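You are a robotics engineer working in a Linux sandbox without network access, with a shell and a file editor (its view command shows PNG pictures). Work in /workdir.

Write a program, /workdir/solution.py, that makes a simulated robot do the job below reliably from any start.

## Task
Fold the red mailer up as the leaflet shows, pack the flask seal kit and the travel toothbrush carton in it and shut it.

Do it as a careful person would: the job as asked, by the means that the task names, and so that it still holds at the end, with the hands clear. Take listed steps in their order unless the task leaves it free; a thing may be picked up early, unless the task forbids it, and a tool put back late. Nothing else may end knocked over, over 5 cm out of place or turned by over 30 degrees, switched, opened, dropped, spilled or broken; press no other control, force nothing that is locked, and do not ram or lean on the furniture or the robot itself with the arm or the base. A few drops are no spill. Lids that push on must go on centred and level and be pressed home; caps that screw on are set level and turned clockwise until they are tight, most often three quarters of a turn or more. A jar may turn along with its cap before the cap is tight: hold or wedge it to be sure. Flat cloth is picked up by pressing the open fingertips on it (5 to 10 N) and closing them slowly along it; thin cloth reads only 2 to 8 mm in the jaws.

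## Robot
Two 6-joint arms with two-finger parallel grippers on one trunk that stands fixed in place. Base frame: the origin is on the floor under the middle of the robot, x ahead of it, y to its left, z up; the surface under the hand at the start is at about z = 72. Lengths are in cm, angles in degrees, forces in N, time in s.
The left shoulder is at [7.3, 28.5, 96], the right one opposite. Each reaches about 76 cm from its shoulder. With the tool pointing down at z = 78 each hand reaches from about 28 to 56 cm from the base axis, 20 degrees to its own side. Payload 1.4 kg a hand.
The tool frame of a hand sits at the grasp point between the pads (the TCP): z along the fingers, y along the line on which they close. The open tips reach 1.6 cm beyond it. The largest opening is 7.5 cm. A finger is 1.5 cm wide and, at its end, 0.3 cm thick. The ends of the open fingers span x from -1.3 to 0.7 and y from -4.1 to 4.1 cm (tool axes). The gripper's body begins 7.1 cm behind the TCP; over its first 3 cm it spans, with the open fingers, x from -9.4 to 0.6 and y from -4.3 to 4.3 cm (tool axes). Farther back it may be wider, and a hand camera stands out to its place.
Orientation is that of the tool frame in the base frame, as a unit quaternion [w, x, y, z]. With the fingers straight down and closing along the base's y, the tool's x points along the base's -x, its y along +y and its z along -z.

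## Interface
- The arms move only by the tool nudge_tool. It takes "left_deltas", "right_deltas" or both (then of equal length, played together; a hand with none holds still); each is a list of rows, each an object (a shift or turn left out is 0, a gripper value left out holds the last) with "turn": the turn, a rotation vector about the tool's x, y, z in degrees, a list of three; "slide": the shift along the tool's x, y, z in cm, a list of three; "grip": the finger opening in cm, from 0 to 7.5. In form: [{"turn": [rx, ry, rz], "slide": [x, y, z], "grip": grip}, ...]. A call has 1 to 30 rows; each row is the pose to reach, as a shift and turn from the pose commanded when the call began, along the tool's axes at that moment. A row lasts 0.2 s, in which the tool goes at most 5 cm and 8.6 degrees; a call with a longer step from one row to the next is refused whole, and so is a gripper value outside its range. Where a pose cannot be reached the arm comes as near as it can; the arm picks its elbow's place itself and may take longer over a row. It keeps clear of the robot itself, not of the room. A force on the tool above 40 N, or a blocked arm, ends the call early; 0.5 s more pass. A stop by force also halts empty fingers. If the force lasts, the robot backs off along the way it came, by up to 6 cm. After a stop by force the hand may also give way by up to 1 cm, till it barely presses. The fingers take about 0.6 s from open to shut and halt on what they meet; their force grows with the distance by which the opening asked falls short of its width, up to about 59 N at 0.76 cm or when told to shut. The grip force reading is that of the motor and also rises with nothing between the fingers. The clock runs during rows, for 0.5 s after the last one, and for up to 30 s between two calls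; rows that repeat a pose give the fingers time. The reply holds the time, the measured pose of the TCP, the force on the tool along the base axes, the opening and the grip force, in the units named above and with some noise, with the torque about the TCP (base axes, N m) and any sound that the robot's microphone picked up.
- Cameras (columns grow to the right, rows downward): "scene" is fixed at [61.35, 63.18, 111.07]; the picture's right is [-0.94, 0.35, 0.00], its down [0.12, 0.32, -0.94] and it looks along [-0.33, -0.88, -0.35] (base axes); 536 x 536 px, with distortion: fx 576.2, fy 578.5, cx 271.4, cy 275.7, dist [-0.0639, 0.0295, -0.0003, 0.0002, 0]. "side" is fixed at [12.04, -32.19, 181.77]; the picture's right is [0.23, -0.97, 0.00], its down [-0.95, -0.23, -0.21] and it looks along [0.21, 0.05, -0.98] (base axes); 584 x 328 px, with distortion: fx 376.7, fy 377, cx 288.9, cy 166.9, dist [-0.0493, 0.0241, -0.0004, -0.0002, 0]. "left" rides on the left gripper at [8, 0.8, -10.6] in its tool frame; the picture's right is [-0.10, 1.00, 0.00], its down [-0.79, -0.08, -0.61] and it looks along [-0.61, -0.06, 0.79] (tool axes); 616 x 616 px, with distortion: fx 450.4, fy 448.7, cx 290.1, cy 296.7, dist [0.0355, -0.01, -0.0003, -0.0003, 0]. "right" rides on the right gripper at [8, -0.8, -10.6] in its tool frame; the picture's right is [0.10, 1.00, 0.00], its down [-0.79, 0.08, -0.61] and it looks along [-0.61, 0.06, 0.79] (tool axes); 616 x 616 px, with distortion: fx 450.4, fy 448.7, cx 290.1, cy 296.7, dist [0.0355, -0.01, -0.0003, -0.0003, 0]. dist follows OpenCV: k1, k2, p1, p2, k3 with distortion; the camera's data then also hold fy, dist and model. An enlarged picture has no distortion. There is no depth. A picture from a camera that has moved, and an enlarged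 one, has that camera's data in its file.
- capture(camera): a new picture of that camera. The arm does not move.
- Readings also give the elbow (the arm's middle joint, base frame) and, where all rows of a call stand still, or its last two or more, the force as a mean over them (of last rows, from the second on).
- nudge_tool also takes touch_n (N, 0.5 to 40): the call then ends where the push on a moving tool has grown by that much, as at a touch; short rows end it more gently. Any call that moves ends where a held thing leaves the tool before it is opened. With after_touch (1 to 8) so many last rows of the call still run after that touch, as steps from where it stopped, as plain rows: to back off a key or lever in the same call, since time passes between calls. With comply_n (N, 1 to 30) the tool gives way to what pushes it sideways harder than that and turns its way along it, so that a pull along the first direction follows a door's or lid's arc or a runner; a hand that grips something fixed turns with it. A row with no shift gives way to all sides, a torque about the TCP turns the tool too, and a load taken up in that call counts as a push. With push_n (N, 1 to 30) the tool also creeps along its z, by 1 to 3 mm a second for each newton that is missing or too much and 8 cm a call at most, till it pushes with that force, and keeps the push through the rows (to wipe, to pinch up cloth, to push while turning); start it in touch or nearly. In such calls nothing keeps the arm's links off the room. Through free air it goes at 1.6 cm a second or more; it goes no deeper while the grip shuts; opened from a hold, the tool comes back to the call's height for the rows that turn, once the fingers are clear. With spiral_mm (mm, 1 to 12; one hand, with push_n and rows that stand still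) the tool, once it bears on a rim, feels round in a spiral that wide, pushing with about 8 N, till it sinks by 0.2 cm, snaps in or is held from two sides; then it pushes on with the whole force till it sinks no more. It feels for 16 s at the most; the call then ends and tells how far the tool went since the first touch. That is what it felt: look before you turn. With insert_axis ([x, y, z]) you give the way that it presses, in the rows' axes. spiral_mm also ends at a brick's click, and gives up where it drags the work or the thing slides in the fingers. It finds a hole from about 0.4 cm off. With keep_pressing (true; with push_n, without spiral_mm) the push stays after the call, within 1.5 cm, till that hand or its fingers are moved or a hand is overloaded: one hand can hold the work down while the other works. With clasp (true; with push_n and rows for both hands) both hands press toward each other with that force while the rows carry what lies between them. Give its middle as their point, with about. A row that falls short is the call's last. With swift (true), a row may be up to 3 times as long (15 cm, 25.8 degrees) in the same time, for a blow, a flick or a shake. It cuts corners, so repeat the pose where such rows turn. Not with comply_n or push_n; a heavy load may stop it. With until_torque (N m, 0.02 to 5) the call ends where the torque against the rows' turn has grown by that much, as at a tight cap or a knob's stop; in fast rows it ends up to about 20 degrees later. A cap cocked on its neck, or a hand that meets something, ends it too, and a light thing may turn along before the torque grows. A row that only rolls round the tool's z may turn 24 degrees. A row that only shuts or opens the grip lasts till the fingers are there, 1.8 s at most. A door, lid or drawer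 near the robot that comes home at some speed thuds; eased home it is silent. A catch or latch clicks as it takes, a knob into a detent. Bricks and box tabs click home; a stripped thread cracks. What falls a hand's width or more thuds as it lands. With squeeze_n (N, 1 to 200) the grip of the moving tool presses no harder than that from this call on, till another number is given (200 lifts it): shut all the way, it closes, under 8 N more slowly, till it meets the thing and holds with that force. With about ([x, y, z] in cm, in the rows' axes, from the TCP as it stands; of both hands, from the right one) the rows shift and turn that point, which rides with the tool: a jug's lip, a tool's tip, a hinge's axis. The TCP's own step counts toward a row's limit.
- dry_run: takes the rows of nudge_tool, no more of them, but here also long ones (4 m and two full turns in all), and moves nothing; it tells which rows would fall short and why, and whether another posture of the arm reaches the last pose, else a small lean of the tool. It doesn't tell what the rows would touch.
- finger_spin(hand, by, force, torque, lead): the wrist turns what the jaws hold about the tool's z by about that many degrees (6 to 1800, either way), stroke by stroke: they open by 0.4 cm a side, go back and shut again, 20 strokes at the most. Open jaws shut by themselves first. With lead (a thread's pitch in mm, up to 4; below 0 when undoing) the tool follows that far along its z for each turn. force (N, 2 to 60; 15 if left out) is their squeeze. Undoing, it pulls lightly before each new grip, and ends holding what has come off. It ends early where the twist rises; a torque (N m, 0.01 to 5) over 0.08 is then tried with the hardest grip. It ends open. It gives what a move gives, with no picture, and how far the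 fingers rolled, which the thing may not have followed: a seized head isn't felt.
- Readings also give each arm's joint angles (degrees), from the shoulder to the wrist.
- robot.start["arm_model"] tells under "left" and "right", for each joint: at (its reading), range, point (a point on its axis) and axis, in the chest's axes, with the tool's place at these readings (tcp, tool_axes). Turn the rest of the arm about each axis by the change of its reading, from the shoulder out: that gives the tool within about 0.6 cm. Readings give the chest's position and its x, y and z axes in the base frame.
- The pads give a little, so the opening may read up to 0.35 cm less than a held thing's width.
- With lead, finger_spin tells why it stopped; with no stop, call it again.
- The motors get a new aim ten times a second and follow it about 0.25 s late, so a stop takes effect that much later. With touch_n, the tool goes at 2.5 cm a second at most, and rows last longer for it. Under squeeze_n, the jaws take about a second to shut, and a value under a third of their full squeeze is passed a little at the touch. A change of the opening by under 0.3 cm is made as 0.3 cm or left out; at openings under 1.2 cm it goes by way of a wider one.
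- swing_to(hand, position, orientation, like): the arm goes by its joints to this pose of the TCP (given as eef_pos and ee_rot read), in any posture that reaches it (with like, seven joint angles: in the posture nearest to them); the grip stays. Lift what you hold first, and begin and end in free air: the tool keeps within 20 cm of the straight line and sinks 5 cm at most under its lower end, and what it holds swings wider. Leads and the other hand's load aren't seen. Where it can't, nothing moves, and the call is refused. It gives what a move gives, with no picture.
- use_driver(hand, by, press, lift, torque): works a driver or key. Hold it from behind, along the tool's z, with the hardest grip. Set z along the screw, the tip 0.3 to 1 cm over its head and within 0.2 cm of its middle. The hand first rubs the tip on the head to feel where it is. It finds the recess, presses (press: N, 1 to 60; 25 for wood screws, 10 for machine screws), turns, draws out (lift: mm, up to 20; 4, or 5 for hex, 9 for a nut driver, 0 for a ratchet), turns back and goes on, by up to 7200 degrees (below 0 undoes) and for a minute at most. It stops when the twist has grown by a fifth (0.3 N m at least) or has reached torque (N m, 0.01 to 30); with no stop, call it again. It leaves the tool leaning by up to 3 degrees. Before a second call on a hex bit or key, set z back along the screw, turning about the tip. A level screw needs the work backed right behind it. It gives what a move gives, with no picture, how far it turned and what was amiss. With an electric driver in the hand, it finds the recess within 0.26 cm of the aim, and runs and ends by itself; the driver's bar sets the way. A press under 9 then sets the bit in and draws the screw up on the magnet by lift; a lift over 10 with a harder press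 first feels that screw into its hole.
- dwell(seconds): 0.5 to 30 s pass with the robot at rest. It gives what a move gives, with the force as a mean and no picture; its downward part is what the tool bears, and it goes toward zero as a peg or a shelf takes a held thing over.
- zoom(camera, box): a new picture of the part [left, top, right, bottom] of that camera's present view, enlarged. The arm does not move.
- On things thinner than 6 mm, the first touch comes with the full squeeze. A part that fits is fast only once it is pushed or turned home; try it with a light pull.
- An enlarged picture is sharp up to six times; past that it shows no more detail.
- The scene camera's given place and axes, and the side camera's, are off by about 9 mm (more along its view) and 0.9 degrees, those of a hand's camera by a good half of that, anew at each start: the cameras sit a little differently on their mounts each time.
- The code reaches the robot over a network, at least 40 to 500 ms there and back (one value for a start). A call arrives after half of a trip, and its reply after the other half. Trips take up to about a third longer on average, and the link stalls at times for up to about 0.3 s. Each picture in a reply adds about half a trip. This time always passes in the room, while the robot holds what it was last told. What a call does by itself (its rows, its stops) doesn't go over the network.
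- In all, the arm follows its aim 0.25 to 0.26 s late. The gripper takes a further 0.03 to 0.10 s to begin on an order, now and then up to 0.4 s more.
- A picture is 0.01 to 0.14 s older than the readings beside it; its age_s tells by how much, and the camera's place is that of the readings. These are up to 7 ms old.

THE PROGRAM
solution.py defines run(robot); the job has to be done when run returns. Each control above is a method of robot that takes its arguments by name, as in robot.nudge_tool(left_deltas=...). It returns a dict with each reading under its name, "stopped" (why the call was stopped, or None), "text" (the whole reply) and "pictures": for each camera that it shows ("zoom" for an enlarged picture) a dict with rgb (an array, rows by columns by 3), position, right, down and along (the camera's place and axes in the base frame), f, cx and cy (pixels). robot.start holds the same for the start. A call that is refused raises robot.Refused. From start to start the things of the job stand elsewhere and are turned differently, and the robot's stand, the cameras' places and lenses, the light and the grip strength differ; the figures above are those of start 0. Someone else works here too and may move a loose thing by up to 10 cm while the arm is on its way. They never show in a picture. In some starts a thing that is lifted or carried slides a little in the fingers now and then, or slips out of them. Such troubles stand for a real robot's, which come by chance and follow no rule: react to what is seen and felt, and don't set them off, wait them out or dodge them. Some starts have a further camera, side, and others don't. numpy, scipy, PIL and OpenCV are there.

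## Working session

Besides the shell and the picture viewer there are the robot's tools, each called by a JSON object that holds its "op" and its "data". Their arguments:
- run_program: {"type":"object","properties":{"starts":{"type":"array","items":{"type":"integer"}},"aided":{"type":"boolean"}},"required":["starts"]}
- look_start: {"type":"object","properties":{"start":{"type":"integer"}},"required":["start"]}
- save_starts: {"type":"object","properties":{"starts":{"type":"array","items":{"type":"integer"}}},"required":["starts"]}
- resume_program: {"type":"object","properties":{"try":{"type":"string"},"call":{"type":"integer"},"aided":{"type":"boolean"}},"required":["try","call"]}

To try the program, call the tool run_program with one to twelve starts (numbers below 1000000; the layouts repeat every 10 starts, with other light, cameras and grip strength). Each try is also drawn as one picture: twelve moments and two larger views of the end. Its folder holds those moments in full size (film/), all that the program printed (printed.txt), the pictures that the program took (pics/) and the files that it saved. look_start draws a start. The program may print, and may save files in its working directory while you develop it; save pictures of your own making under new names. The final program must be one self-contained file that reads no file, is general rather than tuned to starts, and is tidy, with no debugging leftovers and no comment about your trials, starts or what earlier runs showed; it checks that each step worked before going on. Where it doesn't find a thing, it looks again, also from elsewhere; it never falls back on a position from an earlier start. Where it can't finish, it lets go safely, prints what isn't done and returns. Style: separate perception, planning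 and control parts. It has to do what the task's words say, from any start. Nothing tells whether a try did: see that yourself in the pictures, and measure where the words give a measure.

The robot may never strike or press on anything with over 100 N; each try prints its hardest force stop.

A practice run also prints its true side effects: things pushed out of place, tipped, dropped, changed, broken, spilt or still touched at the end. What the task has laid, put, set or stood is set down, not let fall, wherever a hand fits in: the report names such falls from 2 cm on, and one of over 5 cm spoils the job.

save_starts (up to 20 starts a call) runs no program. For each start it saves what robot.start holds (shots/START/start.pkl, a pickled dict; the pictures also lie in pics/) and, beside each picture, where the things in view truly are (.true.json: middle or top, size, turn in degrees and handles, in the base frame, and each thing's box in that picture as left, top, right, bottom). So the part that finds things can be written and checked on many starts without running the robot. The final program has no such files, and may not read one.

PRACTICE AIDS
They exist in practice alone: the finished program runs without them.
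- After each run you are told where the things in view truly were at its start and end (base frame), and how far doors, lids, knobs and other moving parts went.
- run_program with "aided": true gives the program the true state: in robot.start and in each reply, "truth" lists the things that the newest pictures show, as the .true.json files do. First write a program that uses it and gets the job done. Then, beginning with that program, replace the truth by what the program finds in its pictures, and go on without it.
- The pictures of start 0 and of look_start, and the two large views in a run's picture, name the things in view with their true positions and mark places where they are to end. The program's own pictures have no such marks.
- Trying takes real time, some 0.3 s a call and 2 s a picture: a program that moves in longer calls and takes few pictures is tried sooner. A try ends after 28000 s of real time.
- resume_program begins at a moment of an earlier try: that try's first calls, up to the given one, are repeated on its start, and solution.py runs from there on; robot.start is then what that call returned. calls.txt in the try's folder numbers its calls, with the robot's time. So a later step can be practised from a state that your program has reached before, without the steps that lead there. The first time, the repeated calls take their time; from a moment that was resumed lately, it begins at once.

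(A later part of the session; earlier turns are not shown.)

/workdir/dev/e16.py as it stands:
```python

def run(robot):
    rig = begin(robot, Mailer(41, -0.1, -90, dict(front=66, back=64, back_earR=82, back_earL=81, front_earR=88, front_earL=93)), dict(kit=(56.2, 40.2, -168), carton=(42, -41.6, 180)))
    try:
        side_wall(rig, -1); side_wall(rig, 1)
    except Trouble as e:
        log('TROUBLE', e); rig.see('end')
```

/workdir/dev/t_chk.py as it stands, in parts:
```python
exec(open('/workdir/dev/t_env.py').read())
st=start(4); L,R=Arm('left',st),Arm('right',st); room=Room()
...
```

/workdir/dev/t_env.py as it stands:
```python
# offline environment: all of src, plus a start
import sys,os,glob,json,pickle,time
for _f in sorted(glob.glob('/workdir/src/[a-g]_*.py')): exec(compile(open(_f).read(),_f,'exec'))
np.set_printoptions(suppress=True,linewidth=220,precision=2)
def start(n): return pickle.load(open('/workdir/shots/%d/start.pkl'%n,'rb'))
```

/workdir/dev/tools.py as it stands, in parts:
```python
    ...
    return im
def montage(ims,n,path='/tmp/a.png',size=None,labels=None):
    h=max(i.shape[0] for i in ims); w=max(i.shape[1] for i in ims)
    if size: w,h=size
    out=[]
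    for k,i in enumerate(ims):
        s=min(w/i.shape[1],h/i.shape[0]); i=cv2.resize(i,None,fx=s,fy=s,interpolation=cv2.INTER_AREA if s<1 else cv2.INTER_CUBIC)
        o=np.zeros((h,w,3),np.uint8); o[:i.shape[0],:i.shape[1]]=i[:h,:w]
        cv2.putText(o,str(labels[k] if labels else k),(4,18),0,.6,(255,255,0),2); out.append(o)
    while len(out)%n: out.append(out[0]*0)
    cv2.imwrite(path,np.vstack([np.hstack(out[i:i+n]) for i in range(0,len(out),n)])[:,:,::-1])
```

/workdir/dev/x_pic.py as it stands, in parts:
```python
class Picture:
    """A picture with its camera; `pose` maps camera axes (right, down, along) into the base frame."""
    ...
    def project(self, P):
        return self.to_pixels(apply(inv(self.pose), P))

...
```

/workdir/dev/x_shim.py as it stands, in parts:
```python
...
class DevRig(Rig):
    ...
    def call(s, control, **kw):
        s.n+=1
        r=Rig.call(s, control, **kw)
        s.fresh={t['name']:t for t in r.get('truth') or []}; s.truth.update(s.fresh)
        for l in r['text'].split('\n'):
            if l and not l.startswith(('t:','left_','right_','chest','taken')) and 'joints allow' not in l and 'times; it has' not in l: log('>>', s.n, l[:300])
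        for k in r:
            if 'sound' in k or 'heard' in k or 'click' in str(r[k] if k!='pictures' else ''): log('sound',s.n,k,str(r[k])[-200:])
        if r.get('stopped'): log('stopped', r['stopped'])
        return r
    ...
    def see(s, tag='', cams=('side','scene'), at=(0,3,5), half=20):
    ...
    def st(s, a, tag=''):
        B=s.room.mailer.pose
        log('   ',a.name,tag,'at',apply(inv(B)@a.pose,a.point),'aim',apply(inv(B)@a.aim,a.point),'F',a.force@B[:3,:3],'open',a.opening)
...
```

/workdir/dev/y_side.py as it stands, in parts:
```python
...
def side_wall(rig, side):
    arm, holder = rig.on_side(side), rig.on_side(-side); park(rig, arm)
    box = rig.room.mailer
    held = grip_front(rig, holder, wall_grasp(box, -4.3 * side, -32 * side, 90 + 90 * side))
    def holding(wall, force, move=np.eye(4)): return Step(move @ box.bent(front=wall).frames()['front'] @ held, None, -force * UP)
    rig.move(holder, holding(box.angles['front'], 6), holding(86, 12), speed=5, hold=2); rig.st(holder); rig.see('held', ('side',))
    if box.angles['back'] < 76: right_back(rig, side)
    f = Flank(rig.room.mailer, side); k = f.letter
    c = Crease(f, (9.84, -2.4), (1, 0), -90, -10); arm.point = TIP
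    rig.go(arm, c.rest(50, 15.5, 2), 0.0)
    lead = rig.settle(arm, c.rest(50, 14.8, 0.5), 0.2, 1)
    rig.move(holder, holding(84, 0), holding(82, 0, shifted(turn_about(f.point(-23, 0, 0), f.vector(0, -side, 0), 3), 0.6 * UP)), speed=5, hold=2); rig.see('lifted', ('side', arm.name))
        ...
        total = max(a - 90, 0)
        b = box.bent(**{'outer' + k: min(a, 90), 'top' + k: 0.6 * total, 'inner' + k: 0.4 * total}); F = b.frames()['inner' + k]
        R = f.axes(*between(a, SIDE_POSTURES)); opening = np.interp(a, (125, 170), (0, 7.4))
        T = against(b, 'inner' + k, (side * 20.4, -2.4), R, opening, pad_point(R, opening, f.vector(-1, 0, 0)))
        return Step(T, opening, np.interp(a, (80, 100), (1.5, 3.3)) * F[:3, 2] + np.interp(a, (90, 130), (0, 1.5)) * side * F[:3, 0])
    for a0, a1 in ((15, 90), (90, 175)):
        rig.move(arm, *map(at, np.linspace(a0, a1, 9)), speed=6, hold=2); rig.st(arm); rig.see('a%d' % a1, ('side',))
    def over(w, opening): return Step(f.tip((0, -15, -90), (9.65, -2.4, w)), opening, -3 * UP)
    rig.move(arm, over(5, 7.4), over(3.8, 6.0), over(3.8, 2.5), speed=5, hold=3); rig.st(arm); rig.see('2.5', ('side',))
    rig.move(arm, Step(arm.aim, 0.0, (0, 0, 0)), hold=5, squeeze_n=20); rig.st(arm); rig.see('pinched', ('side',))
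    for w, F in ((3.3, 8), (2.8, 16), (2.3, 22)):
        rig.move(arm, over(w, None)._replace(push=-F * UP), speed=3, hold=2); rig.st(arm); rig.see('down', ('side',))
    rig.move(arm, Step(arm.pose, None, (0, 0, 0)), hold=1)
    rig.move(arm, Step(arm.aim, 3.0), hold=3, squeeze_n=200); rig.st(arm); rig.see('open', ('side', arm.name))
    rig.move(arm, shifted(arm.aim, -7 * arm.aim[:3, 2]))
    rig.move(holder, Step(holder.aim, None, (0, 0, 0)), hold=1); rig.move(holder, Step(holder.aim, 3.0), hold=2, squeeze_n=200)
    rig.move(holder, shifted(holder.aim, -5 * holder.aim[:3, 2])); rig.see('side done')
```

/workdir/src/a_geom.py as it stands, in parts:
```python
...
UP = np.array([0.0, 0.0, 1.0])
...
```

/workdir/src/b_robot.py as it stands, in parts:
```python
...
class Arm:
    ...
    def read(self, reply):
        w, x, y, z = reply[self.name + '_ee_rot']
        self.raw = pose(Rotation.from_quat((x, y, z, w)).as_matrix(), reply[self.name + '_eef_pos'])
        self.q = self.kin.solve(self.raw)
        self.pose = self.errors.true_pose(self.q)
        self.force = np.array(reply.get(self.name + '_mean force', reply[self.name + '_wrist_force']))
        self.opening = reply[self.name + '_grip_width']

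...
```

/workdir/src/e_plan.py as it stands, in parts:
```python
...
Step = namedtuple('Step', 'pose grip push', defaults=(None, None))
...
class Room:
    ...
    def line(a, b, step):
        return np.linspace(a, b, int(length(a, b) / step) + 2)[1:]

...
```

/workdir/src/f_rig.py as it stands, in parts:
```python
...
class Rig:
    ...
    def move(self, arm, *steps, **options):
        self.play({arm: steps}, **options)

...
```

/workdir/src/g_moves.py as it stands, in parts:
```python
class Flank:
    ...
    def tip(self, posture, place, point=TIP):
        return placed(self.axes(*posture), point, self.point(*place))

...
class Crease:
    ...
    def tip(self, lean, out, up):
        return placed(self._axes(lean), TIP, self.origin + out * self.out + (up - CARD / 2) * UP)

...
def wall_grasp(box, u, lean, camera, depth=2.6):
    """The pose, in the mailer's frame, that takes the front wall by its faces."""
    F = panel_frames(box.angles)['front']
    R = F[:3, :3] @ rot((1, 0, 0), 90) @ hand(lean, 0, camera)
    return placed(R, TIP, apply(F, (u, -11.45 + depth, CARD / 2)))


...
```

{"op": "resume_program", "data": {"try": "043_start4", "call": 196, "aided": true}}

```text
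start 4: the program ran to its end; ended at 530 s after 86 calls; force stops 0; side effects: none; picture: runs/048_start4/film.png
truly, at the start (base frame, cm): red mailer middle [45.6, 6.1, 72.1], turned -102.0 degrees; flask seal kit middle [56.2, 40.2, 72.9], turned -168.0 degrees; red mailer inside top [46.0, 6.0, 72.3], turned -102.0 degrees; travel toothbrush carton middle [52.6, -21.5, 72.9], turned -156.0 degrees; red mailer right inner wall middle [41.3, -13.3, 72.1], turned to -0.0 degrees (shut 90.0, open 0.0); red mailer right wall top middle [42.0, -10.0, 72.1], turned to -0.0 degrees (shut 90.0, open 0.0); red mailer left inner wall middle [49.9, 25.5, 72.1], turned to -0.0 degrees (shut 90.0, open 0.0)
truly, at the end (base frame, cm): red mailer middle [41.4, -0.3, 72.1], turned -90.0 degrees; flask seal kit middle [56.2, 40.2, 72.9], turned -168.0 degrees; red mailer inside top [41.8, -0.3, 72.3], turned -90.0 degrees; travel toothbrush carton middle [42.0, -41.6, 72.9], turned -180.0 degrees; red mailer left front ear middle [38.1, 9.2, 75.5], turned to 89.4 degrees (shut 90.0, open 0.0); red mailer left inner wall middle [41.5, 10.6, 78.9], turned to 63.8 degrees (shut 90.0, open 0.0); red mailer right inner wall middle [41.4, -11.4, 79.0], turned to 65.8 degrees (shut 90.0, open 0.0); red mailer right front ear middle [38.1, -9.9, 75.5], turned to 88.8 degrees (shut 90.0, open 0.0); red mailer right wall top middle [41.4, -14.1, 77.4], turned to 38.7 degrees (shut 90.0, open 0.0); red mailer left wall top middle [41.5, 13.5, 77.4], turned to 42.6 degrees (shut 90.0, open 0.0); red mailer front wall middle [35.8, -0.3, 75.2], turned to 81.7 degrees (shut 90.0, open 0.0); red mailer left outer wall middle [41.5, 11.5, 74.6], turned to 50.7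 degrees (shut 90.0, open 0.0); red mailer right outer wall middle [41.4, -12.2, 74.6], turned to 50.9 degrees (shut 90.0, open 0.0); red mailer left back ear middle [44.9, 9.5, 75.5], turned to 80.6 degrees (shut 90.0, open 0.0); red mailer right back ear middle [44.9, -10.1, 75.5], turned to 82.0 degrees (shut 90.0, open 0.0); red mailer right lid wing middle [48.4, -11.4, 83.3], turned to 0.0 degrees (shut 90.0, open 0.0)
truly, parts that move: red mailer right inner wall turns from 90 (shut) to 0 (open) degrees: -0 at the start, -0 to 111.6 on the way, 65.8 at the end; red mailer right wall top turns from 90 (shut) to 0 (open) degrees: -0 at the start, -0 to 68.6 on the way, 38.7 at the end; red mailer left inner wall turns from 90 (shut) to 0 (open) degrees: -0 at the start, -0 to 112.5 on the way, 63.8 at the end; red mailer right front ear turns from 90 (shut) to 0 (open) degrees: 88.4 at the start, 88.3 to 89.8 on the way, 88.8 at the end; red mailer left front ear turns from 90 (shut) to 0 (open) degrees: 92.6 at the start, 89.4 to 92.6 on the way, 89.4 at the end; red mailer left wall top turns from 90 (shut) to 0 (open) degrees: -0 at the start, -0 to 79 on the way, 42.6 at the end; red mailer left outer wall turns from 90 (shut) to 0 (open) degrees: 0 at the start, 0 to 90 on the way, 50.7 at the end; red mailer front wall turns from 90 (shut) to 0 (open) degrees: 66.4 at the start, 65.8 to 86.9 on the way, 81.7 at the end
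```

```bash
cd /workdir; dev/lg | grep -v item | sed 's/ [bf]e[LR]=[0-9]*//g; s/ wing.=1//'; tail -3 runs/048*/calls.txt
```

```text
    right gripped at [4.14, -6.56, 3.51] aim [4.3, -6.65, 3.51] F [0.57, -0.52, 0.82] open 0.26
    right  at [4.38, -5.53, 3.59] aim [4.3, -5.41, 3.82] F [1.02, -2.37, 11.33] open 0.26
#8 held box 41.2 -0.2 -90 back=66 front=85
    left  at [-11.44, 5.87, 11.73] aim [-11.5, 6.1, 11.87] F [-1.12, 4.01, -2.5] open 0.0
   tilt 1 [41.2, -0.2, 72.2]
#11 pushed box 41.2 -0.2 -90 back=93 front=86 lid=1 wingL=4
#13 righted box 41.2 -0.2 -90 back=85 front=86 lid=1
   tilt 6 [40.8, -0.5, 73.1]
#19 lifted box 40.8 -0.5 -90 back=84 front=76 lid=1 outerR=2
    left  at [-21.39, -1.36, 0.48] aim [-20.79, -1.86, 0.66] F [-2.5, 2.1, -1.3] open 0.0
    right  at [4.8, -5.57, 3.59] aim [3.9, -5.21, 3.82] F [3.1, -3.23, 15.25] open 0.26
#22 under box 41.0 -1.2 -91 back=83 front=86 innerL=2 lid=1 outerL=5 topL=3
    left  at [-9.61, -2.45, 11.04] aim [-10.2, -2.4, 10.69] F [-1.28, -1.72, -1.42] open 0.0
#24 a90 box 41.1 -1.3 -92 back=81 front=86 innerL=6 outerL=86 topL=8
    left  at [-8.17, -2.51, 7.34] aim [-9.51, -2.67, 7.43] F [-2.82, -4.05, 1.36] open 7.41
#26 a175 box 41.1 -1.3 -92 back=81 front=86 innerL=13 lid=1 outerL=87 topL=75
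    left  at [-9.07, -2.51, 3.44] aim [-9.7, -2.67, 3.8] F [0.48, -1.18, 1.52] open 2.54
#28 2.5 box 41.1 -1.3 -91 back=82 front=86 innerL=78 outerL=89 topL=79
    left  at [-9.59, -2.36, 3.48] aim [-9.75, -2.5, 3.8] F [0.17, -0.39, 0.07] open 1.03
#30 pinched box 41.1 -1.3 -91 back=82 front=86 innerL=109 outerL=90 topL=69
    left  at [-9.67, -2.47, 3.49] aim [-9.75, -2.5, 3.3] F [0.24, -0.47, 10.7] open 0.87
#32 down box 41.1 -1.3 -91 back=82 front=86 innerL=112 outerL=90 topL=68
    left  at [-9.77, -2.47, 3.48] aim [-9.75, -2.5, 2.8] F [-0.01, -1.11, 22.49] open 0.87
#34 down box 41.1 -1.3 -91 back=82 front=86 innerL=112 outerL=90 topL=68
    left  at [-9.89, -2.65, 3.07] aim [-9.75, -2.5, 2.3] F [-1.11, -3.05, 27.82] open 0.88
#36 down box 41.1 -1.3 -91 back=82 front=86 innerL=107 outerL=90 topL=73
    left  at [-9.54, -2.41, 3.45] aim [-9.89, -2.65, 3.07] F [1.01, 1.2, -0.22] open 2.99
#40 open box 41.1 -1.3 -91 back=82 front=86 innerL=100 outerL=89 topL=63
#46 side done box 41.1 -0.7 -91 front=82 innerL=64 outerL=51 topL=43
    left gripped at [-4.32, -5.47, 3.76] aim [-4.32, -5.52, 3.85] F [0.08, -0.34, 0.26] open 0.26
    left  at [-4.57, -5.22, 3.73] aim [-4.32, -5.24, 3.87] F [-0.81, -3.9, 13.02] open 0.26
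#53 held box 41.3 -0.7 -91 back=81 front=85 innerL=64 lid=1 outerL=51 topL=43
   tilt 7 [40.9, -0.5, 73.1]
#59 lifted box 40.9 -0.5 -91 back=81 front=76 innerL=64 lid=1 outerL=51 topL=43
    right  at [21.49, -1.33, 0.38] aim [20.7, -1.8, 0.64] F [3.97, 1.97, -0.8] open 0.0
    left  at [-5.32, -5.51, 3.74] aim [-4.13, -5.04, 3.87] F [-4.22, -5.52, 17.3] open 0.26
#62 under box 40.9 0.5 -90 back=81 front=87 innerL=64 innerR=3 outerL=51 outerR=5 topL=43 topR=3
    right  at [9.57, -2.56, 10.97] aim [10.2, -2.4, 10.69] F [0.61, -0.89, -2.17] open 0.0
#64 a90 box 41.0 0.5 -90 front=87 innerL=64 innerR=6 outerL=51 outerR=88 topL=43 topR=7
    right  at [8.12, -2.46, 7.46] aim [9.46, -2.5, 7.43] F [3.5, -4.56, 2.12] open 7.41
#66 a175 box 41.0 0.5 -90 front=87 innerL=64 innerR=16 outerL=51 outerR=90 topL=43 topR=68
    right  at [9.16, -2.64, 3.34] aim [9.65, -2.5, 3.8] F [-1.31, 0.25, 1.54] open 2.54
#68 2.5 box 41.0 0.5 -90 front=87 innerL=64 innerR=91 outerL=51 outerR=90 topL=43 topR=67
    right  at [9.7, -2.63, 3.34] aim [9.65, -2.5, 3.8] F [-1.01, 0.4, -0.44] open 0.86
#70 pinched box 41.0 0.5 -90 front=87 innerL=64 innerR=111 outerL=51 outerR=90 topL=43 topR=69
    right  at [9.67, -2.73, 3.17] aim [9.65, -2.5, 3.3] F [-0.33, 0.52, 10.44] open 0.86
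#72 down box 41.0 0.4 -90 front=87 innerL=64 innerR=112 outerL=51 outerR=90 topL=43 topR=68
    right  at [9.57, -2.81, 3.02] aim [9.55, -2.5, 2.8] F [1.38, -2.59, 19.39] open 0.86
#74 down box 41.0 0.4 -90 front=87 innerL=64 innerR=112 outerL=51 outerR=90 topL=43 topR=68
    right  at [9.74, -3.02, 2.76] aim [9.55, -2.5, 2.3] F [0.05, -2.19, 27.18] open 0.86
#76 down box 41.0 0.4 -90 front=87 innerL=64 innerR=111 outerL=51 outerR=90 topL=43 topR=69
    right  at [9.31, -2.71, 3.27] aim [9.74, -3.02, 2.76] F [-0.4, 0.69, 0.86] open 2.96
#80 open box 41.0 0.4 -90 front=87 innerL=64 innerR=100 outerL=51 outerR=89 topL=43 topR=60
#86 side done box 41.4 -0.3 -90 front=82 innerL=64 innerR=66 outerL=51 outerR=51 topL=43 topR=39
280 529.7 s nudge_tool
281 529.8 s zoom
282 529.8 s zoom
```

```bash
cd /workdir; python3 - <<'EOF'
s=open('/workdir/dev/y_side.py').read()
a=s.index("    rig.move(arm, over(5, 7.4)"); b=s.index("    rig.move(arm, Step(arm.aim, 3.0), hold=3, squeeze_n=200); rig.st(arm)")
s=s[:a]+"""    rig.move(arm, over(5, 7.4), over(3.5, 6.0), over(2.4, 3.0), speed=5, hold=3); rig.st(arm); rig.see('3', ('side',))
    for op in (2.4, 2.0, 1.6, 1.25):
        rig.move(arm, over(1.6, op)._replace(push=(0, 0, 0)), hold=3); rig.st(arm); rig.see(op, ('side',))
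    for sq in (5, 9, 16, 30):
        rig.move(arm, Step(arm.aim, 0.0, (0, 0, 0)), hold=8, squeeze_n=sq); rig.st(arm); rig.see('sq%d' % sq, ('side',))
"""+s[b:]
open('/workdir/dev/y_side.py','w').write(s)
EOF
sed -i 's/side_wall(rig, -1); side_wall(rig, 1)/side_wall(rig, -1)/' dev/e16.py
dev/mk2.sh dev/y_items.py dev/y_drag.py dev/y_walls.py dev/y_ears.py dev/y_side.py dev/e16.py && python3 dev/mock2.py 4 100000 | grep '!!\|TROU\|ok\|mock'
```

```text
ok 54 calls 79 s robot 1 s cpu
```

{"op": "resume_program", "data": {"try": "043_start4", "call": 196, "aided": true}}

```text
start 4: the program ran to its end; ended at 462 s after 37 calls; force stops 0; side effects: spares mailer front is still touched; spares mailer left side is still touched; spares mailer left inner is still touched; picture: runs/049_start4/film.png
truly, at the start (base frame, cm): red mailer middle [45.6, 6.1, 72.1], turned -102.0 degrees; flask seal kit middle [56.2, 40.2, 72.9], turned -168.0 degrees; red mailer inside top [46.0, 6.0, 72.3], turned -102.0 degrees; travel toothbrush carton middle [52.6, -21.5, 72.9], turned -156.0 degrees; red mailer right inner wall middle [41.3, -13.3, 72.1], turned to -0.0 degrees (shut 90.0, open 0.0); red mailer right wall top middle [42.0, -10.0, 72.1], turned to -0.0 degrees (shut 90.0, open 0.0); red mailer left inner wall middle [49.9, 25.5, 72.1], turned to -0.0 degrees (shut 90.0, open 0.0)
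truly, at the end (base frame, cm): red mailer middle [41.1, -1.2, 72.2], turned -91.0 degrees; flask seal kit middle [56.2, 40.2, 72.9], turned -168.0 degrees; red mailer inside top [41.5, -1.2, 72.3], turned -91.0 degrees; travel toothbrush carton middle [42.0, -41.6, 72.9], turned -180.0 degrees; red mailer left front ear middle [38.3, 8.4, 75.3], turned to 89.5 degrees (shut 90.0, open 0.0); red mailer left outer wall middle [41.3, 8.6, 75.3], turned to 89.8 degrees (shut 90.0, open 0.0); red mailer left inner wall middle [41.3, 7.9, 75.6], turned to 107.6 degrees (shut 90.0, open 0.0); red mailer left wall top middle [41.3, 8.3, 78.6], turned to 69.7 degrees (shut 90.0, open 0.0); red mailer right front ear middle [37.8, -10.7, 75.3], turned to 88.3 degrees (shut 90.0, open 0.0); red mailer front wall middle [35.8, -1.1, 75.3], turned to 86.3 degrees (shut 90.0, open 0.0); red mailer left back ear middle [44.7, 8.2, 75.5], turned to 89.4 degrees (shut 90.0, open 0.0); red mailer right back ear middle [44.3, -11.1, 75.5], turned to 81.9 degrees (shut 90.0, open 0.0); red mailer right outer wall middle [40.8, -14.2, 72.2], turned to 0.6 degrees (shut 90.0, open 0.0); red mailer back wall middle [46.7, -1.3, 75.3], turned to 81.4 degrees (shut 90.0, open 0.0); red mailer left lid wing middle [48.1, 9.6, 83.3], turned to 1.3 degrees (shut 90.0, open 0.0); red mailer right wall top middle [40.7, -17.7, 72.2], turned to 0.0 degrees (shut 90.0, open 0.0)
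truly, parts that move: red mailer right inner wall turns from 90 (shut) to 0 (open) degrees: -0 at the start, -0 to -0 on the way, -0 at the end; red mailer right wall top turns from 90 (shut) to 0 (open) degrees: -0 at the start, -0 to -0 on the way, 0 at the end; red mailer left inner wall turns from 90 (shut) to 0 (open) degrees: -0 at the start, -0 to 107.6 on the way, 107.6 at the end; red mailer right front ear turns from 90 (shut) to 0 (open) degrees: 88.4 at the start, 88.3 to 88.4 on the way, 88.3 at the end; red mailer left front ear turns from 90 (shut) to 0 (open) degrees: 92.6 at the start, 89.4 to 92.6 on the way, 89.5 at the end; red mailer left wall top turns from 90 (shut) to 0 (open) degrees: -0 at the start, -0 to 80.4 on the way, 69.7 at the end; red mailer left outer wall turns from 90 (shut) to 0 (open) degrees: 0 at the start, 0 to 89.8 on the way, 89.8 at the end; red mailer front wall turns from 90 (shut) to 0 (open) degrees: 66.4 at the start, 65.9 to 86.7 on the way, 86.3 at the end
```

```bash
cd /workdir; dev/lg | grep -v item | sed 's/ [bf]e[LR]=[0-9]*//g; s/ wing.=1//' | tail -24
```

```text
   tilt 1 [41.1, -0.1, 72.3]
#11 pushed box 41.1 -0.1 -90 back=93 front=87 wingL=4
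#13 righted box 41.1 -0.1 -90 back=85 front=86
   tilt 6 [40.8, -0.4, 73.1]
#19 lifted box 40.8 -0.4 -90 back=84 front=76 outerR=1
    left  at [-21.35, -1.42, 0.5] aim [-20.83, -1.93, 0.64] F [-3.0, -0.8, 0.2] open 0.0
    right  at [4.89, -5.58, 3.51] aim [4.0, -5.21, 3.82] F [1.49, -1.98, 13.56] open 0.26
#22 under box 41.0 -1.1 -91 back=83 front=86 innerL=2 outerL=5 topL=3
    left  at [-9.61, -2.48, 11.06] aim [-10.2, -2.4, 10.69] F [-1.3, 0.09, -2.57] open 0.0
#24 a90 box 41.1 -1.2 -91 back=81 front=86 innerL=6 outerL=86 topL=7
    left  at [-8.2, -2.34, 7.36] aim [-9.56, -2.5, 7.43] F [-1.22, -1.44, 1.26] open 7.41
#26 a175 box 41.1 -1.2 -91 back=81 front=86 innerL=13 outerL=88 topL=73
    left  at [-9.12, -2.41, 2.11] aim [-9.75, -2.5, 2.4] F [0.99, 0.29, 2.64] open 3.03
#28 3 box 41.1 -1.2 -91 back=81 front=86 innerL=80 outerL=89 topL=80
    left  at [-9.13, -2.41, 1.67] aim [-9.75, -2.5, 1.6] F [0.87, 0.07, 1.12] open 2.44
#30 2.4 box 41.1 -1.2 -91 back=81 front=86 innerL=85 outerL=89 topL=80
    left  at [-9.21, -2.39, 1.66] aim [-9.75, -2.5, 1.6] F [0.23, -1.02, 1.96] open 1.85
#32 2.0 box 41.1 -1.2 -91 back=81 front=86 innerL=92 outerL=89 topL=78
    left  at [-9.3, -2.41, 1.63] aim [-9.75, -2.5, 1.6] F [0.32, 0.29, 1.54] open 1.62
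#34 1.6 box 41.1 -1.2 -91 back=81 front=86 innerL=98 outerL=89 topL=74
>> 35 stopped in row 1 (left hand): the held thing left the tool; the commanded pose is now the measured one
stopped stopped in row 1 (left hand): the held thing left the tool; the commanded pose is now the measured one
TROUBLE the move ended early: stopped in row 1 (left hand): the held thing left the tool; the commanded pose is now the measured one
#37 end box 41.1 -1.2 -91 back=81 front=86 innerL=108 outerL=90 topL=70
```

```bash
cd /workdir; python3 - <<'EOF'
s=open('/workdir/dev/y_side.py').read()
a=s.index("    def over("); b=s.index("    rig.move(arm, Step(arm.aim, 3.0), hold=3, squeeze_n=200); rig.st(arm)")
s=s[:a]+"""    def over(w, opening, lean=0, F=3, u=9.65): return Step(f.tip((lean, -15, -90), (u, -2.4, w)), opening, -F * UP)
    rig.move(arm, over(5, 7.4), over(3.5, 6.0, -3), over(2.4, 3.0, -7), speed=5, hold=3); rig.st(arm); rig.see('3', ('side',))
    rig.move(arm, over(2.4, 0, -7, 1, 9.85), hold=6, squeeze_n=12); rig.st(arm); rig.see('sq', ('side',))
    for w, F in ((2.0, 5), (1.6, 10), (1.2, 14)):
        rig.move(arm, over(w, None, -7, F, 9.85), speed=3, hold=2); rig.st(arm); rig.see('down', ('side',))
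    rig.move(arm, over(1.5, None, -7, 0, 9.85), hold=1); rig.see('eased', ('side',))
"""+s[b:]
s=s.replace("wall_grasp(box, -4.3 * side, -32 * side,","wall_grasp(box, -4.6 * side, -35 * side,")
open('/workdir/dev/y_side.py','w').write(s)
EOF
sed -i 's/side_wall(rig, -1)/side_wall(rig, -1); side_wall(rig, 1)/' dev/e16.py
dev/mk2.sh dev/y_items.py dev/y_drag.py dev/y_walls.py dev/y_ears.py dev/y_side.py dev/e16.py && python3 dev/mock2.py 4 100000 | grep '!!\|TROU\|ok\|mock'
```

```text
ok 93 calls 139 s robot 1 s cpu
```

{"op": "resume_program", "data": {"try": "043_start4", "call": 196, "aided": true}}

```text
start 4: the program ran to its end; ended at 526 s after 87 calls; force stops 0; side effects: none; picture: runs/050_start4/film.png
truly, at the start (base frame, cm): red mailer middle [45.6, 6.1, 72.1], turned -102.0 degrees; flask seal kit middle [56.2, 40.2, 72.9], turned -168.0 degrees; red mailer inside top [46.0, 6.0, 72.3], turned -102.0 degrees; travel toothbrush carton middle [52.6, -21.5, 72.9], turned -156.0 degrees; red mailer right inner wall middle [41.3, -13.3, 72.1], turned to -0.0 degrees (shut 90.0, open 0.0); red mailer right wall top middle [42.0, -10.0, 72.1], turned to -0.0 degrees (shut 90.0, open 0.0); red mailer left inner wall middle [49.9, 25.5, 72.1], turned to -0.0 degrees (shut 90.0, open 0.0)
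truly, at the end (base frame, cm): red mailer middle [41.1, 0.1, 72.1], turned -89.0 degrees; flask seal kit middle [56.2, 40.2, 72.9], turned -168.0 degrees; red mailer inside top [41.5, 0.1, 72.3], turned -89.0 degrees; travel toothbrush carton middle [42.0, -41.6, 72.9], turned -180.0 degrees; red mailer right inner wall middle [41.2, -10.9, 79.1], turned to 68.2 degrees (shut 90.0, open 0.0); red mailer left front ear middle [37.7, 9.5, 75.5], turned to 89.4 degrees (shut 90.0, open 0.0); red mailer right front ear middle [37.9, -9.5, 75.5], turned to 88.8 degrees (shut 90.0, open 0.0); red mailer left inner wall middle [41.0, 11.3, 78.8], turned to 64.1 degrees (shut 90.0, open 0.0); red mailer right wall top middle [41.2, -13.7, 77.4], turned to 35.4 degrees (shut 90.0, open 0.0); red mailer right outer wall middle [41.2, -11.7, 74.6], turned to 51.7 degrees (shut 90.0, open 0.0); red mailer left wall top middle [41.0, 14.1, 77.2], turned to 42.8 degrees (shut 90.0, open 0.0); red mailer left outer wall middle [41.0, 12.0, 74.5], turned to 47.9 degrees (shut 90.0, open 0.0); red mailer front wall middle [35.5, 0.0, 75.2], turned to 81.7 degrees (shut 90.0, open 0.0); red mailer right back ear middle [44.7, -9.7, 75.5], turned to 82.0 degrees (shut 90.0, open 0.0); red mailer left back ear middle [44.5, 9.9, 75.5], turned to 80.6 degrees (shut 90.0, open 0.0); red mailer right lid wing middle [48.2, -10.9, 83.3], turned to 0.0 degrees (shut 90.0, open 0.0)
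truly, parts that move: red mailer right inner wall turns from 90 (shut) to 0 (open) degrees: -0 at the start, -0 to 116 on the way, 68.2 at the end; red mailer right wall top turns from 90 (shut) to 0 (open) degrees: -0 at the start, -0 to 65 on the way, 35.4 at the end; red mailer left inner wall turns from 90 (shut) to 0 (open) degrees: -0 at the start, -0 to 111.2 on the way, 64.1 at the end; red mailer right front ear turns from 90 (shut) to 0 (open) degrees: 88.4 at the start, 88.3 to 90 on the way, 88.8 at the end; red mailer left front ear turns from 90 (shut) to 0 (open) degrees: 92.6 at the start, 89.4 to 92.6 on the way, 89.4 at the end; red mailer left wall top turns from 90 (shut) to 0 (open) degrees: -0 at the start, -0 to 80.3 on the way, 42.8 at the end; red mailer left outer wall turns from 90 (shut) to 0 (open) degrees: 0 at the start, 0 to 90.4 on the way, 47.9 at the end; red mailer front wall turns from 90 (shut) to 0 (open) degrees: 66.4 at the start, 65.7 to 86.9 on the way, 81.7 at the end
```

```bash
cd /workdir; dev/lg | grep -v item | sed 's/ [bf]e[LR]=[0-9]*//g; s/ wing.=1//' | awk '/a175/{p=1} /gripped/{p=0} p'; tail -3 runs/050*/calls.txt
```

```text
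#27 a175 box 40.9 -1.2 -91 back=81 front=87 innerL=12 outerL=87 topL=75
    left  at [-9.02, -2.33, 2.01] aim [-9.75, -2.4, 2.4] F [-2.26, -2.47, 2.19] open 3.03
#29 3 box 40.9 -1.2 -91 back=81 front=87 innerL=82 outerL=89 topL=80
    left  at [-9.78, -2.21, 1.98] aim [-9.95, -2.4, 2.4] F [1.0, 0.82, 0.33] open 1.07
#31 sq box 40.9 -1.2 -91 back=81 front=87 innerL=111 outerL=90 topL=69
    left  at [-9.65, -2.35, 2.0] aim [-9.95, -2.4, 2.0] F [-0.58, 0.02, 6.31] open 1.05
#33 down box 40.9 -1.2 -91 back=81 front=87 innerL=111 outerL=90 topL=69
    left  at [-9.65, -2.38, 1.98] aim [-9.95, -2.4, 1.6] F [-2.83, -2.49, 14.29] open 1.05
#35 down box 40.9 -1.2 -91 back=81 front=87 innerL=111 outerL=90 topL=69
    left  at [-9.66, -2.44, 1.95] aim [-9.95, -2.4, 1.2] F [-3.86, -3.99, 18.87] open 1.07
#37 down box 40.9 -1.2 -91 back=81 front=87 innerL=110 outerL=90 topL=70
#39 eased box 40.9 -1.2 -91 back=81 front=87 innerL=110 outerL=90 topL=71
    left  at [-9.57, -2.28, 1.92] aim [-9.95, -2.4, 1.5] F [-0.22, 0.04, 0.8] open 3.02
#42 open box 40.9 -1.2 -91 back=81 front=87 innerL=101 outerL=89 topL=68
#48 side done box 41.1 -0.7 -90 front=82 innerL=64 outerL=51 topL=43
#66 a175 box 40.8 0.6 -89 front=87 innerL=64 innerR=18 outerL=48 outerR=90 topL=43 topR=65
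    right  at [9.12, -2.44, 2.02] aim [9.65, -2.4, 2.4] F [2.67, -3.17, 1.79] open 3.03
#68 3 box 40.8 0.6 -89 back=80 front=87 innerL=64 innerR=98 outerL=48 outerR=90 topL=43 topR=65
    right  at [9.82, -2.35, 2.05] aim [9.85, -2.4, 2.4] F [-2.19, 1.98, -0.05] open 1.05
#70 sq box 40.9 0.6 -89 back=81 front=87 innerL=64 innerR=116 outerL=48 outerR=90 topL=43 topR=64
    right  at [9.63, -2.53, 1.94] aim [9.85, -2.5, 2.0] F [2.99, -2.13, 7.41] open 1.03
#72 down box 40.9 0.6 -89 back=81 front=87 innerL=64 innerR=116 outerL=48 outerR=90 topL=43 topR=64
    right  at [9.61, -2.61, 1.83] aim [9.85, -2.5, 1.6] F [3.27, -0.7, 13.15] open 1.01
#74 down box 40.9 0.6 -89 back=81 front=87 innerL=64 innerR=116 outerL=48 outerR=90 topL=43 topR=64
    right  at [9.58, -2.65, 1.72] aim [9.85, -2.5, 1.2] F [3.46, -2.23, 18.63] open 1.01
#76 down box 40.9 0.6 -89 back=81 front=87 innerL=64 innerR=116 outerL=48 outerR=90 topL=43 topR=64
#78 eased box 40.9 0.6 -89 back=81 front=87 innerL=64 innerR=116 outerL=48 outerR=90 topL=43 topR=64
    right  at [9.45, -2.46, 2.0] aim [9.85, -2.5, 1.5] F [1.74, -1.61, 1.38] open 3.02
#81 open box 40.9 0.6 -89 back=81 front=87 innerL=64 innerR=109 outerL=48 outerR=89 topL=43 topR=58
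#87 side done box 41.1 0.1 -89 front=82 innerL=64 innerR=68 outerL=48 outerR=52 topL=43 topR=35
281 526.3 s nudge_tool
282 526.4 s zoom
283 526.4 s zoom
```

```bash
cd /workdir; cat > /tmp/t2.py <<'EOF'
exec(open('/workdir/dev/t_env.py').read()); exec(open('/workdir/dev/x_pic.py').read())
ims=[]
for lay in range(10):
    for n in (lay,lay+10):
        s=start(n)
        if 'side' in s['pictures']: break
    cam='side' if 'side' in s['pictures'] else 'scene'
    pic=Picture(s['pictures'][cam]); k=2.6
    X,Y=np.meshgrid(np.arange(110,10,-1/k),np.arange(60,-75,-1/k),indexing='ij')
    uv=pic.project(np.stack([X,Y,0*X+72],-1).reshape(-1,3)).reshape(X.shape+(2,)).astype(np.float32)
    im=cv2.remap(pic.rgb,uv[...,0],uv[...,1],cv2.INTER_LINEAR).copy()
    for x in (40,60,80): cv2.line(im,(0,int((110-x)*k)),(999,int((110-x)*k)),(0,255,0),1)
    for y in (-40,-20,0): cv2.line(im,(int((60-y)*k),0),(int((60-y)*k),999),(0,255,0),1)
    cv2.putText(im,'%d %s'%(n,cam),(3,15),0,.5,(0,0,255),2); ims.append(im)
ims+= [0*ims[0]]*2
cv2.imwrite('/tmp/a.png',np.vstack([np.hstack(ims[i:i+4]) for i in (0,4,8)])[:,:,::-1])
EOF
python3 /tmp/t2.py
```

```text
(no output)
```

View /tmp/a.png

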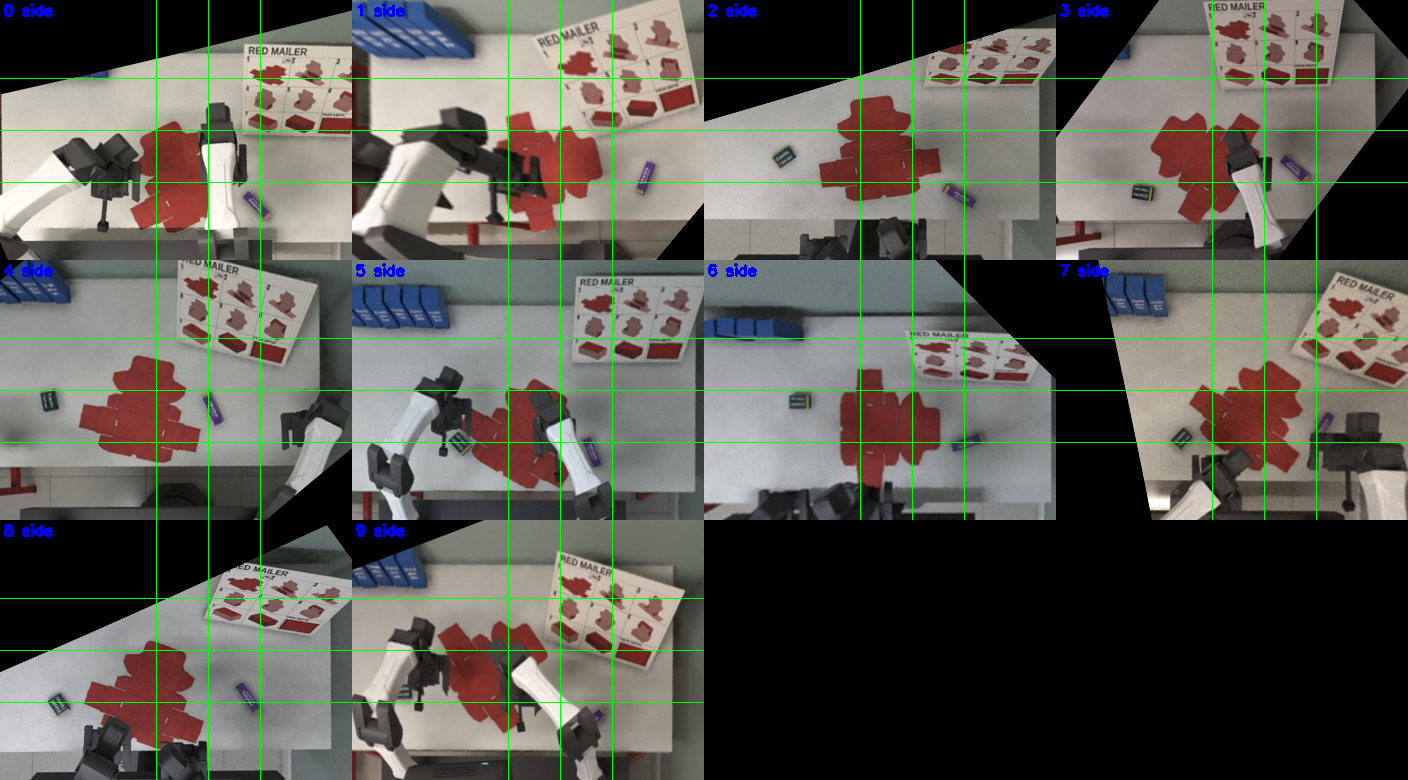

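```bash
cd /workdir; ls -la src dev | head -120; wc -l src/*.py
```

```text
dev:
total 216
drwxr-xr-x 2 agent agent 4096 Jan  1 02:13 .
drwxr-xr-x 9 agent agent 4096 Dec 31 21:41 ..
-rw-r--r-- 1 agent agent  564 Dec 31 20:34 a1.py
-rw-r--r-- 1 agent agent 1817 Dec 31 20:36 a2.py
-rw-r--r-- 1 agent agent  548 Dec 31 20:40 a3.py
-rw-r--r-- 1 agent agent 1282 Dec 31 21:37 a4.py
-rw-r--r-- 1 agent agent  408 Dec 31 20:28 base0.py
-rw-r--r-- 1 agent agent  957 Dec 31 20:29 cam.py
-rw-r--r-- 1 agent agent 1038 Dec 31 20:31 e1.py
-rw-r--r-- 1 agent agent 1760 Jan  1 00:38 e10.py
-rw-r--r-- 1 agent agent  449 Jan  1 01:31 e11.py
-rw-r--r-- 1 agent agent  730 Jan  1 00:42 e12.py
-rw-r--r-- 1 agent agent 1643 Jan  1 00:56 e13.py
-rw-r--r-- 1 agent agent 2214 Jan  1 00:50 e14.py
-rw-r--r-- 1 agent agent  494 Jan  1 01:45 e15.py
-rw-r--r-- 1 agent agent  323 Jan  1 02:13 e16.py
-rw-r--r-- 1 agent agent 1610 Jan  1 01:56 e17.py
-rw-r--r-- 1 agent agent  923 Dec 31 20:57 e2.py
-rw-r--r-- 1 agent agent 1097 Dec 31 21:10 e3.py
-rw-r--r-- 1 agent agent  963 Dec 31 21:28 e4.py
-rw-r--r-- 1 agent agent 1239 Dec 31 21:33 e5.py
-rw-r--r-- 1 agent agent  531 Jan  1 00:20 e6.py
-rw-r--r-- 1 agent agent 1670 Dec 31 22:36 e7.py
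-rw-r--r-- 1 agent agent 1111 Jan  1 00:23 e8.py
-rw-r--r-- 1 agent agent  346 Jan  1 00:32 e9.py
-rw-r--r-- 1 agent agent 1118 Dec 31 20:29 geo.py
-rwxr-xr-x 1 agent agent  182 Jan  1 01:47 lg
-rw-r--r-- 1 agent agent 2901 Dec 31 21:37 lib_body.py
-rw-r--r-- 1 agent agent 4341 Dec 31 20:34 lib_box.py
-rw-r--r-- 1 agent agent 7712 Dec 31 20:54 lib_exp.py
-rw-r--r-- 1 agent agent 3640 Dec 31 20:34 lib_fit0.py
-rw-r--r-- 1 agent agent 3684 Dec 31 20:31 lib_geom.py
-rwxr-xr-x 1 agent agent   93 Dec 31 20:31 mk.sh
-rwxr-xr-x 1 agent agent  138 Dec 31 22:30 mk2.sh
-rw-r--r-- 1 agent agent 2232 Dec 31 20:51 mock.py
-rw-r--r-- 1 agent agent 2230 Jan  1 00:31 mock2.py
-rw-r--r-- 1 agent agent  909 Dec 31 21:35 rect.py
-rw-r--r-- 1 agent agent 3214 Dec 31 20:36 s4.py
-rw-r--r-- 1 agent agent 1675 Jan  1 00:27 t_chk.py
-rw-r--r-- 1 agent agent 1649 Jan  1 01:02 t_dp.py
-rw-r--r-- 1 agent agent 1402 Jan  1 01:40 t_dp2.py
-rw-r--r-- 1 agent agent  319 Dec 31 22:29 t_env.py
-rw-r--r-- 1 agent agent 1741 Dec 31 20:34 tools.py
-rw-r--r-- 1 agent agent  619 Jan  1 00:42 v.py
-rw-r--r-- 1 agent agent 1681 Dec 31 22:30 x_pic.py
-rw-r--r-- 1 agent agent 3398 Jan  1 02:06 x_shim.py
-rw-r--r-- 1 agent agent 1720 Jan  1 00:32 y_drag.py
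-rw-r--r-- 1 agent agent 1759 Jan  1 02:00 y_ears.py
-rw-r--r-- 1 agent agent 2006 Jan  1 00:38 y_items.py
-rw-r--r-- 1 agent agent 3862 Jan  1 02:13 y_side.py
-rw-r--r-- 1 agent agent 5112 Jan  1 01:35 y_walls.py

src:
total 60
drwxr-xr-x 2 agent agent 4096 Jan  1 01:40 .
drwxr-xr-x 9 agent agent 4096 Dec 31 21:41 ..
-rw-r--r-- 1 agent agent 3089 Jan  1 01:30 a_geom.py
-rw-r--r-- 1 agent agent 9167 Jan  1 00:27 b_robot.py
-rw-r--r-- 1 agent agent 4143 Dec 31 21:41 c_box.py
-rw-r--r-- 1 agent agent 4370 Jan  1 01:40 e_plan.py
-rw-r--r-- 1 agent agent 5192 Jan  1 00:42 f_rig.py
-rw-r--r-- 1 agent agent 8756 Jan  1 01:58 g_moves.py
  115 src/a_geom.py
  188 src/b_robot.py
   93 src/c_box.py
  103 src/e_plan.py
  110 src/f_rig.py
  192 src/g_moves.py
  801 total
```

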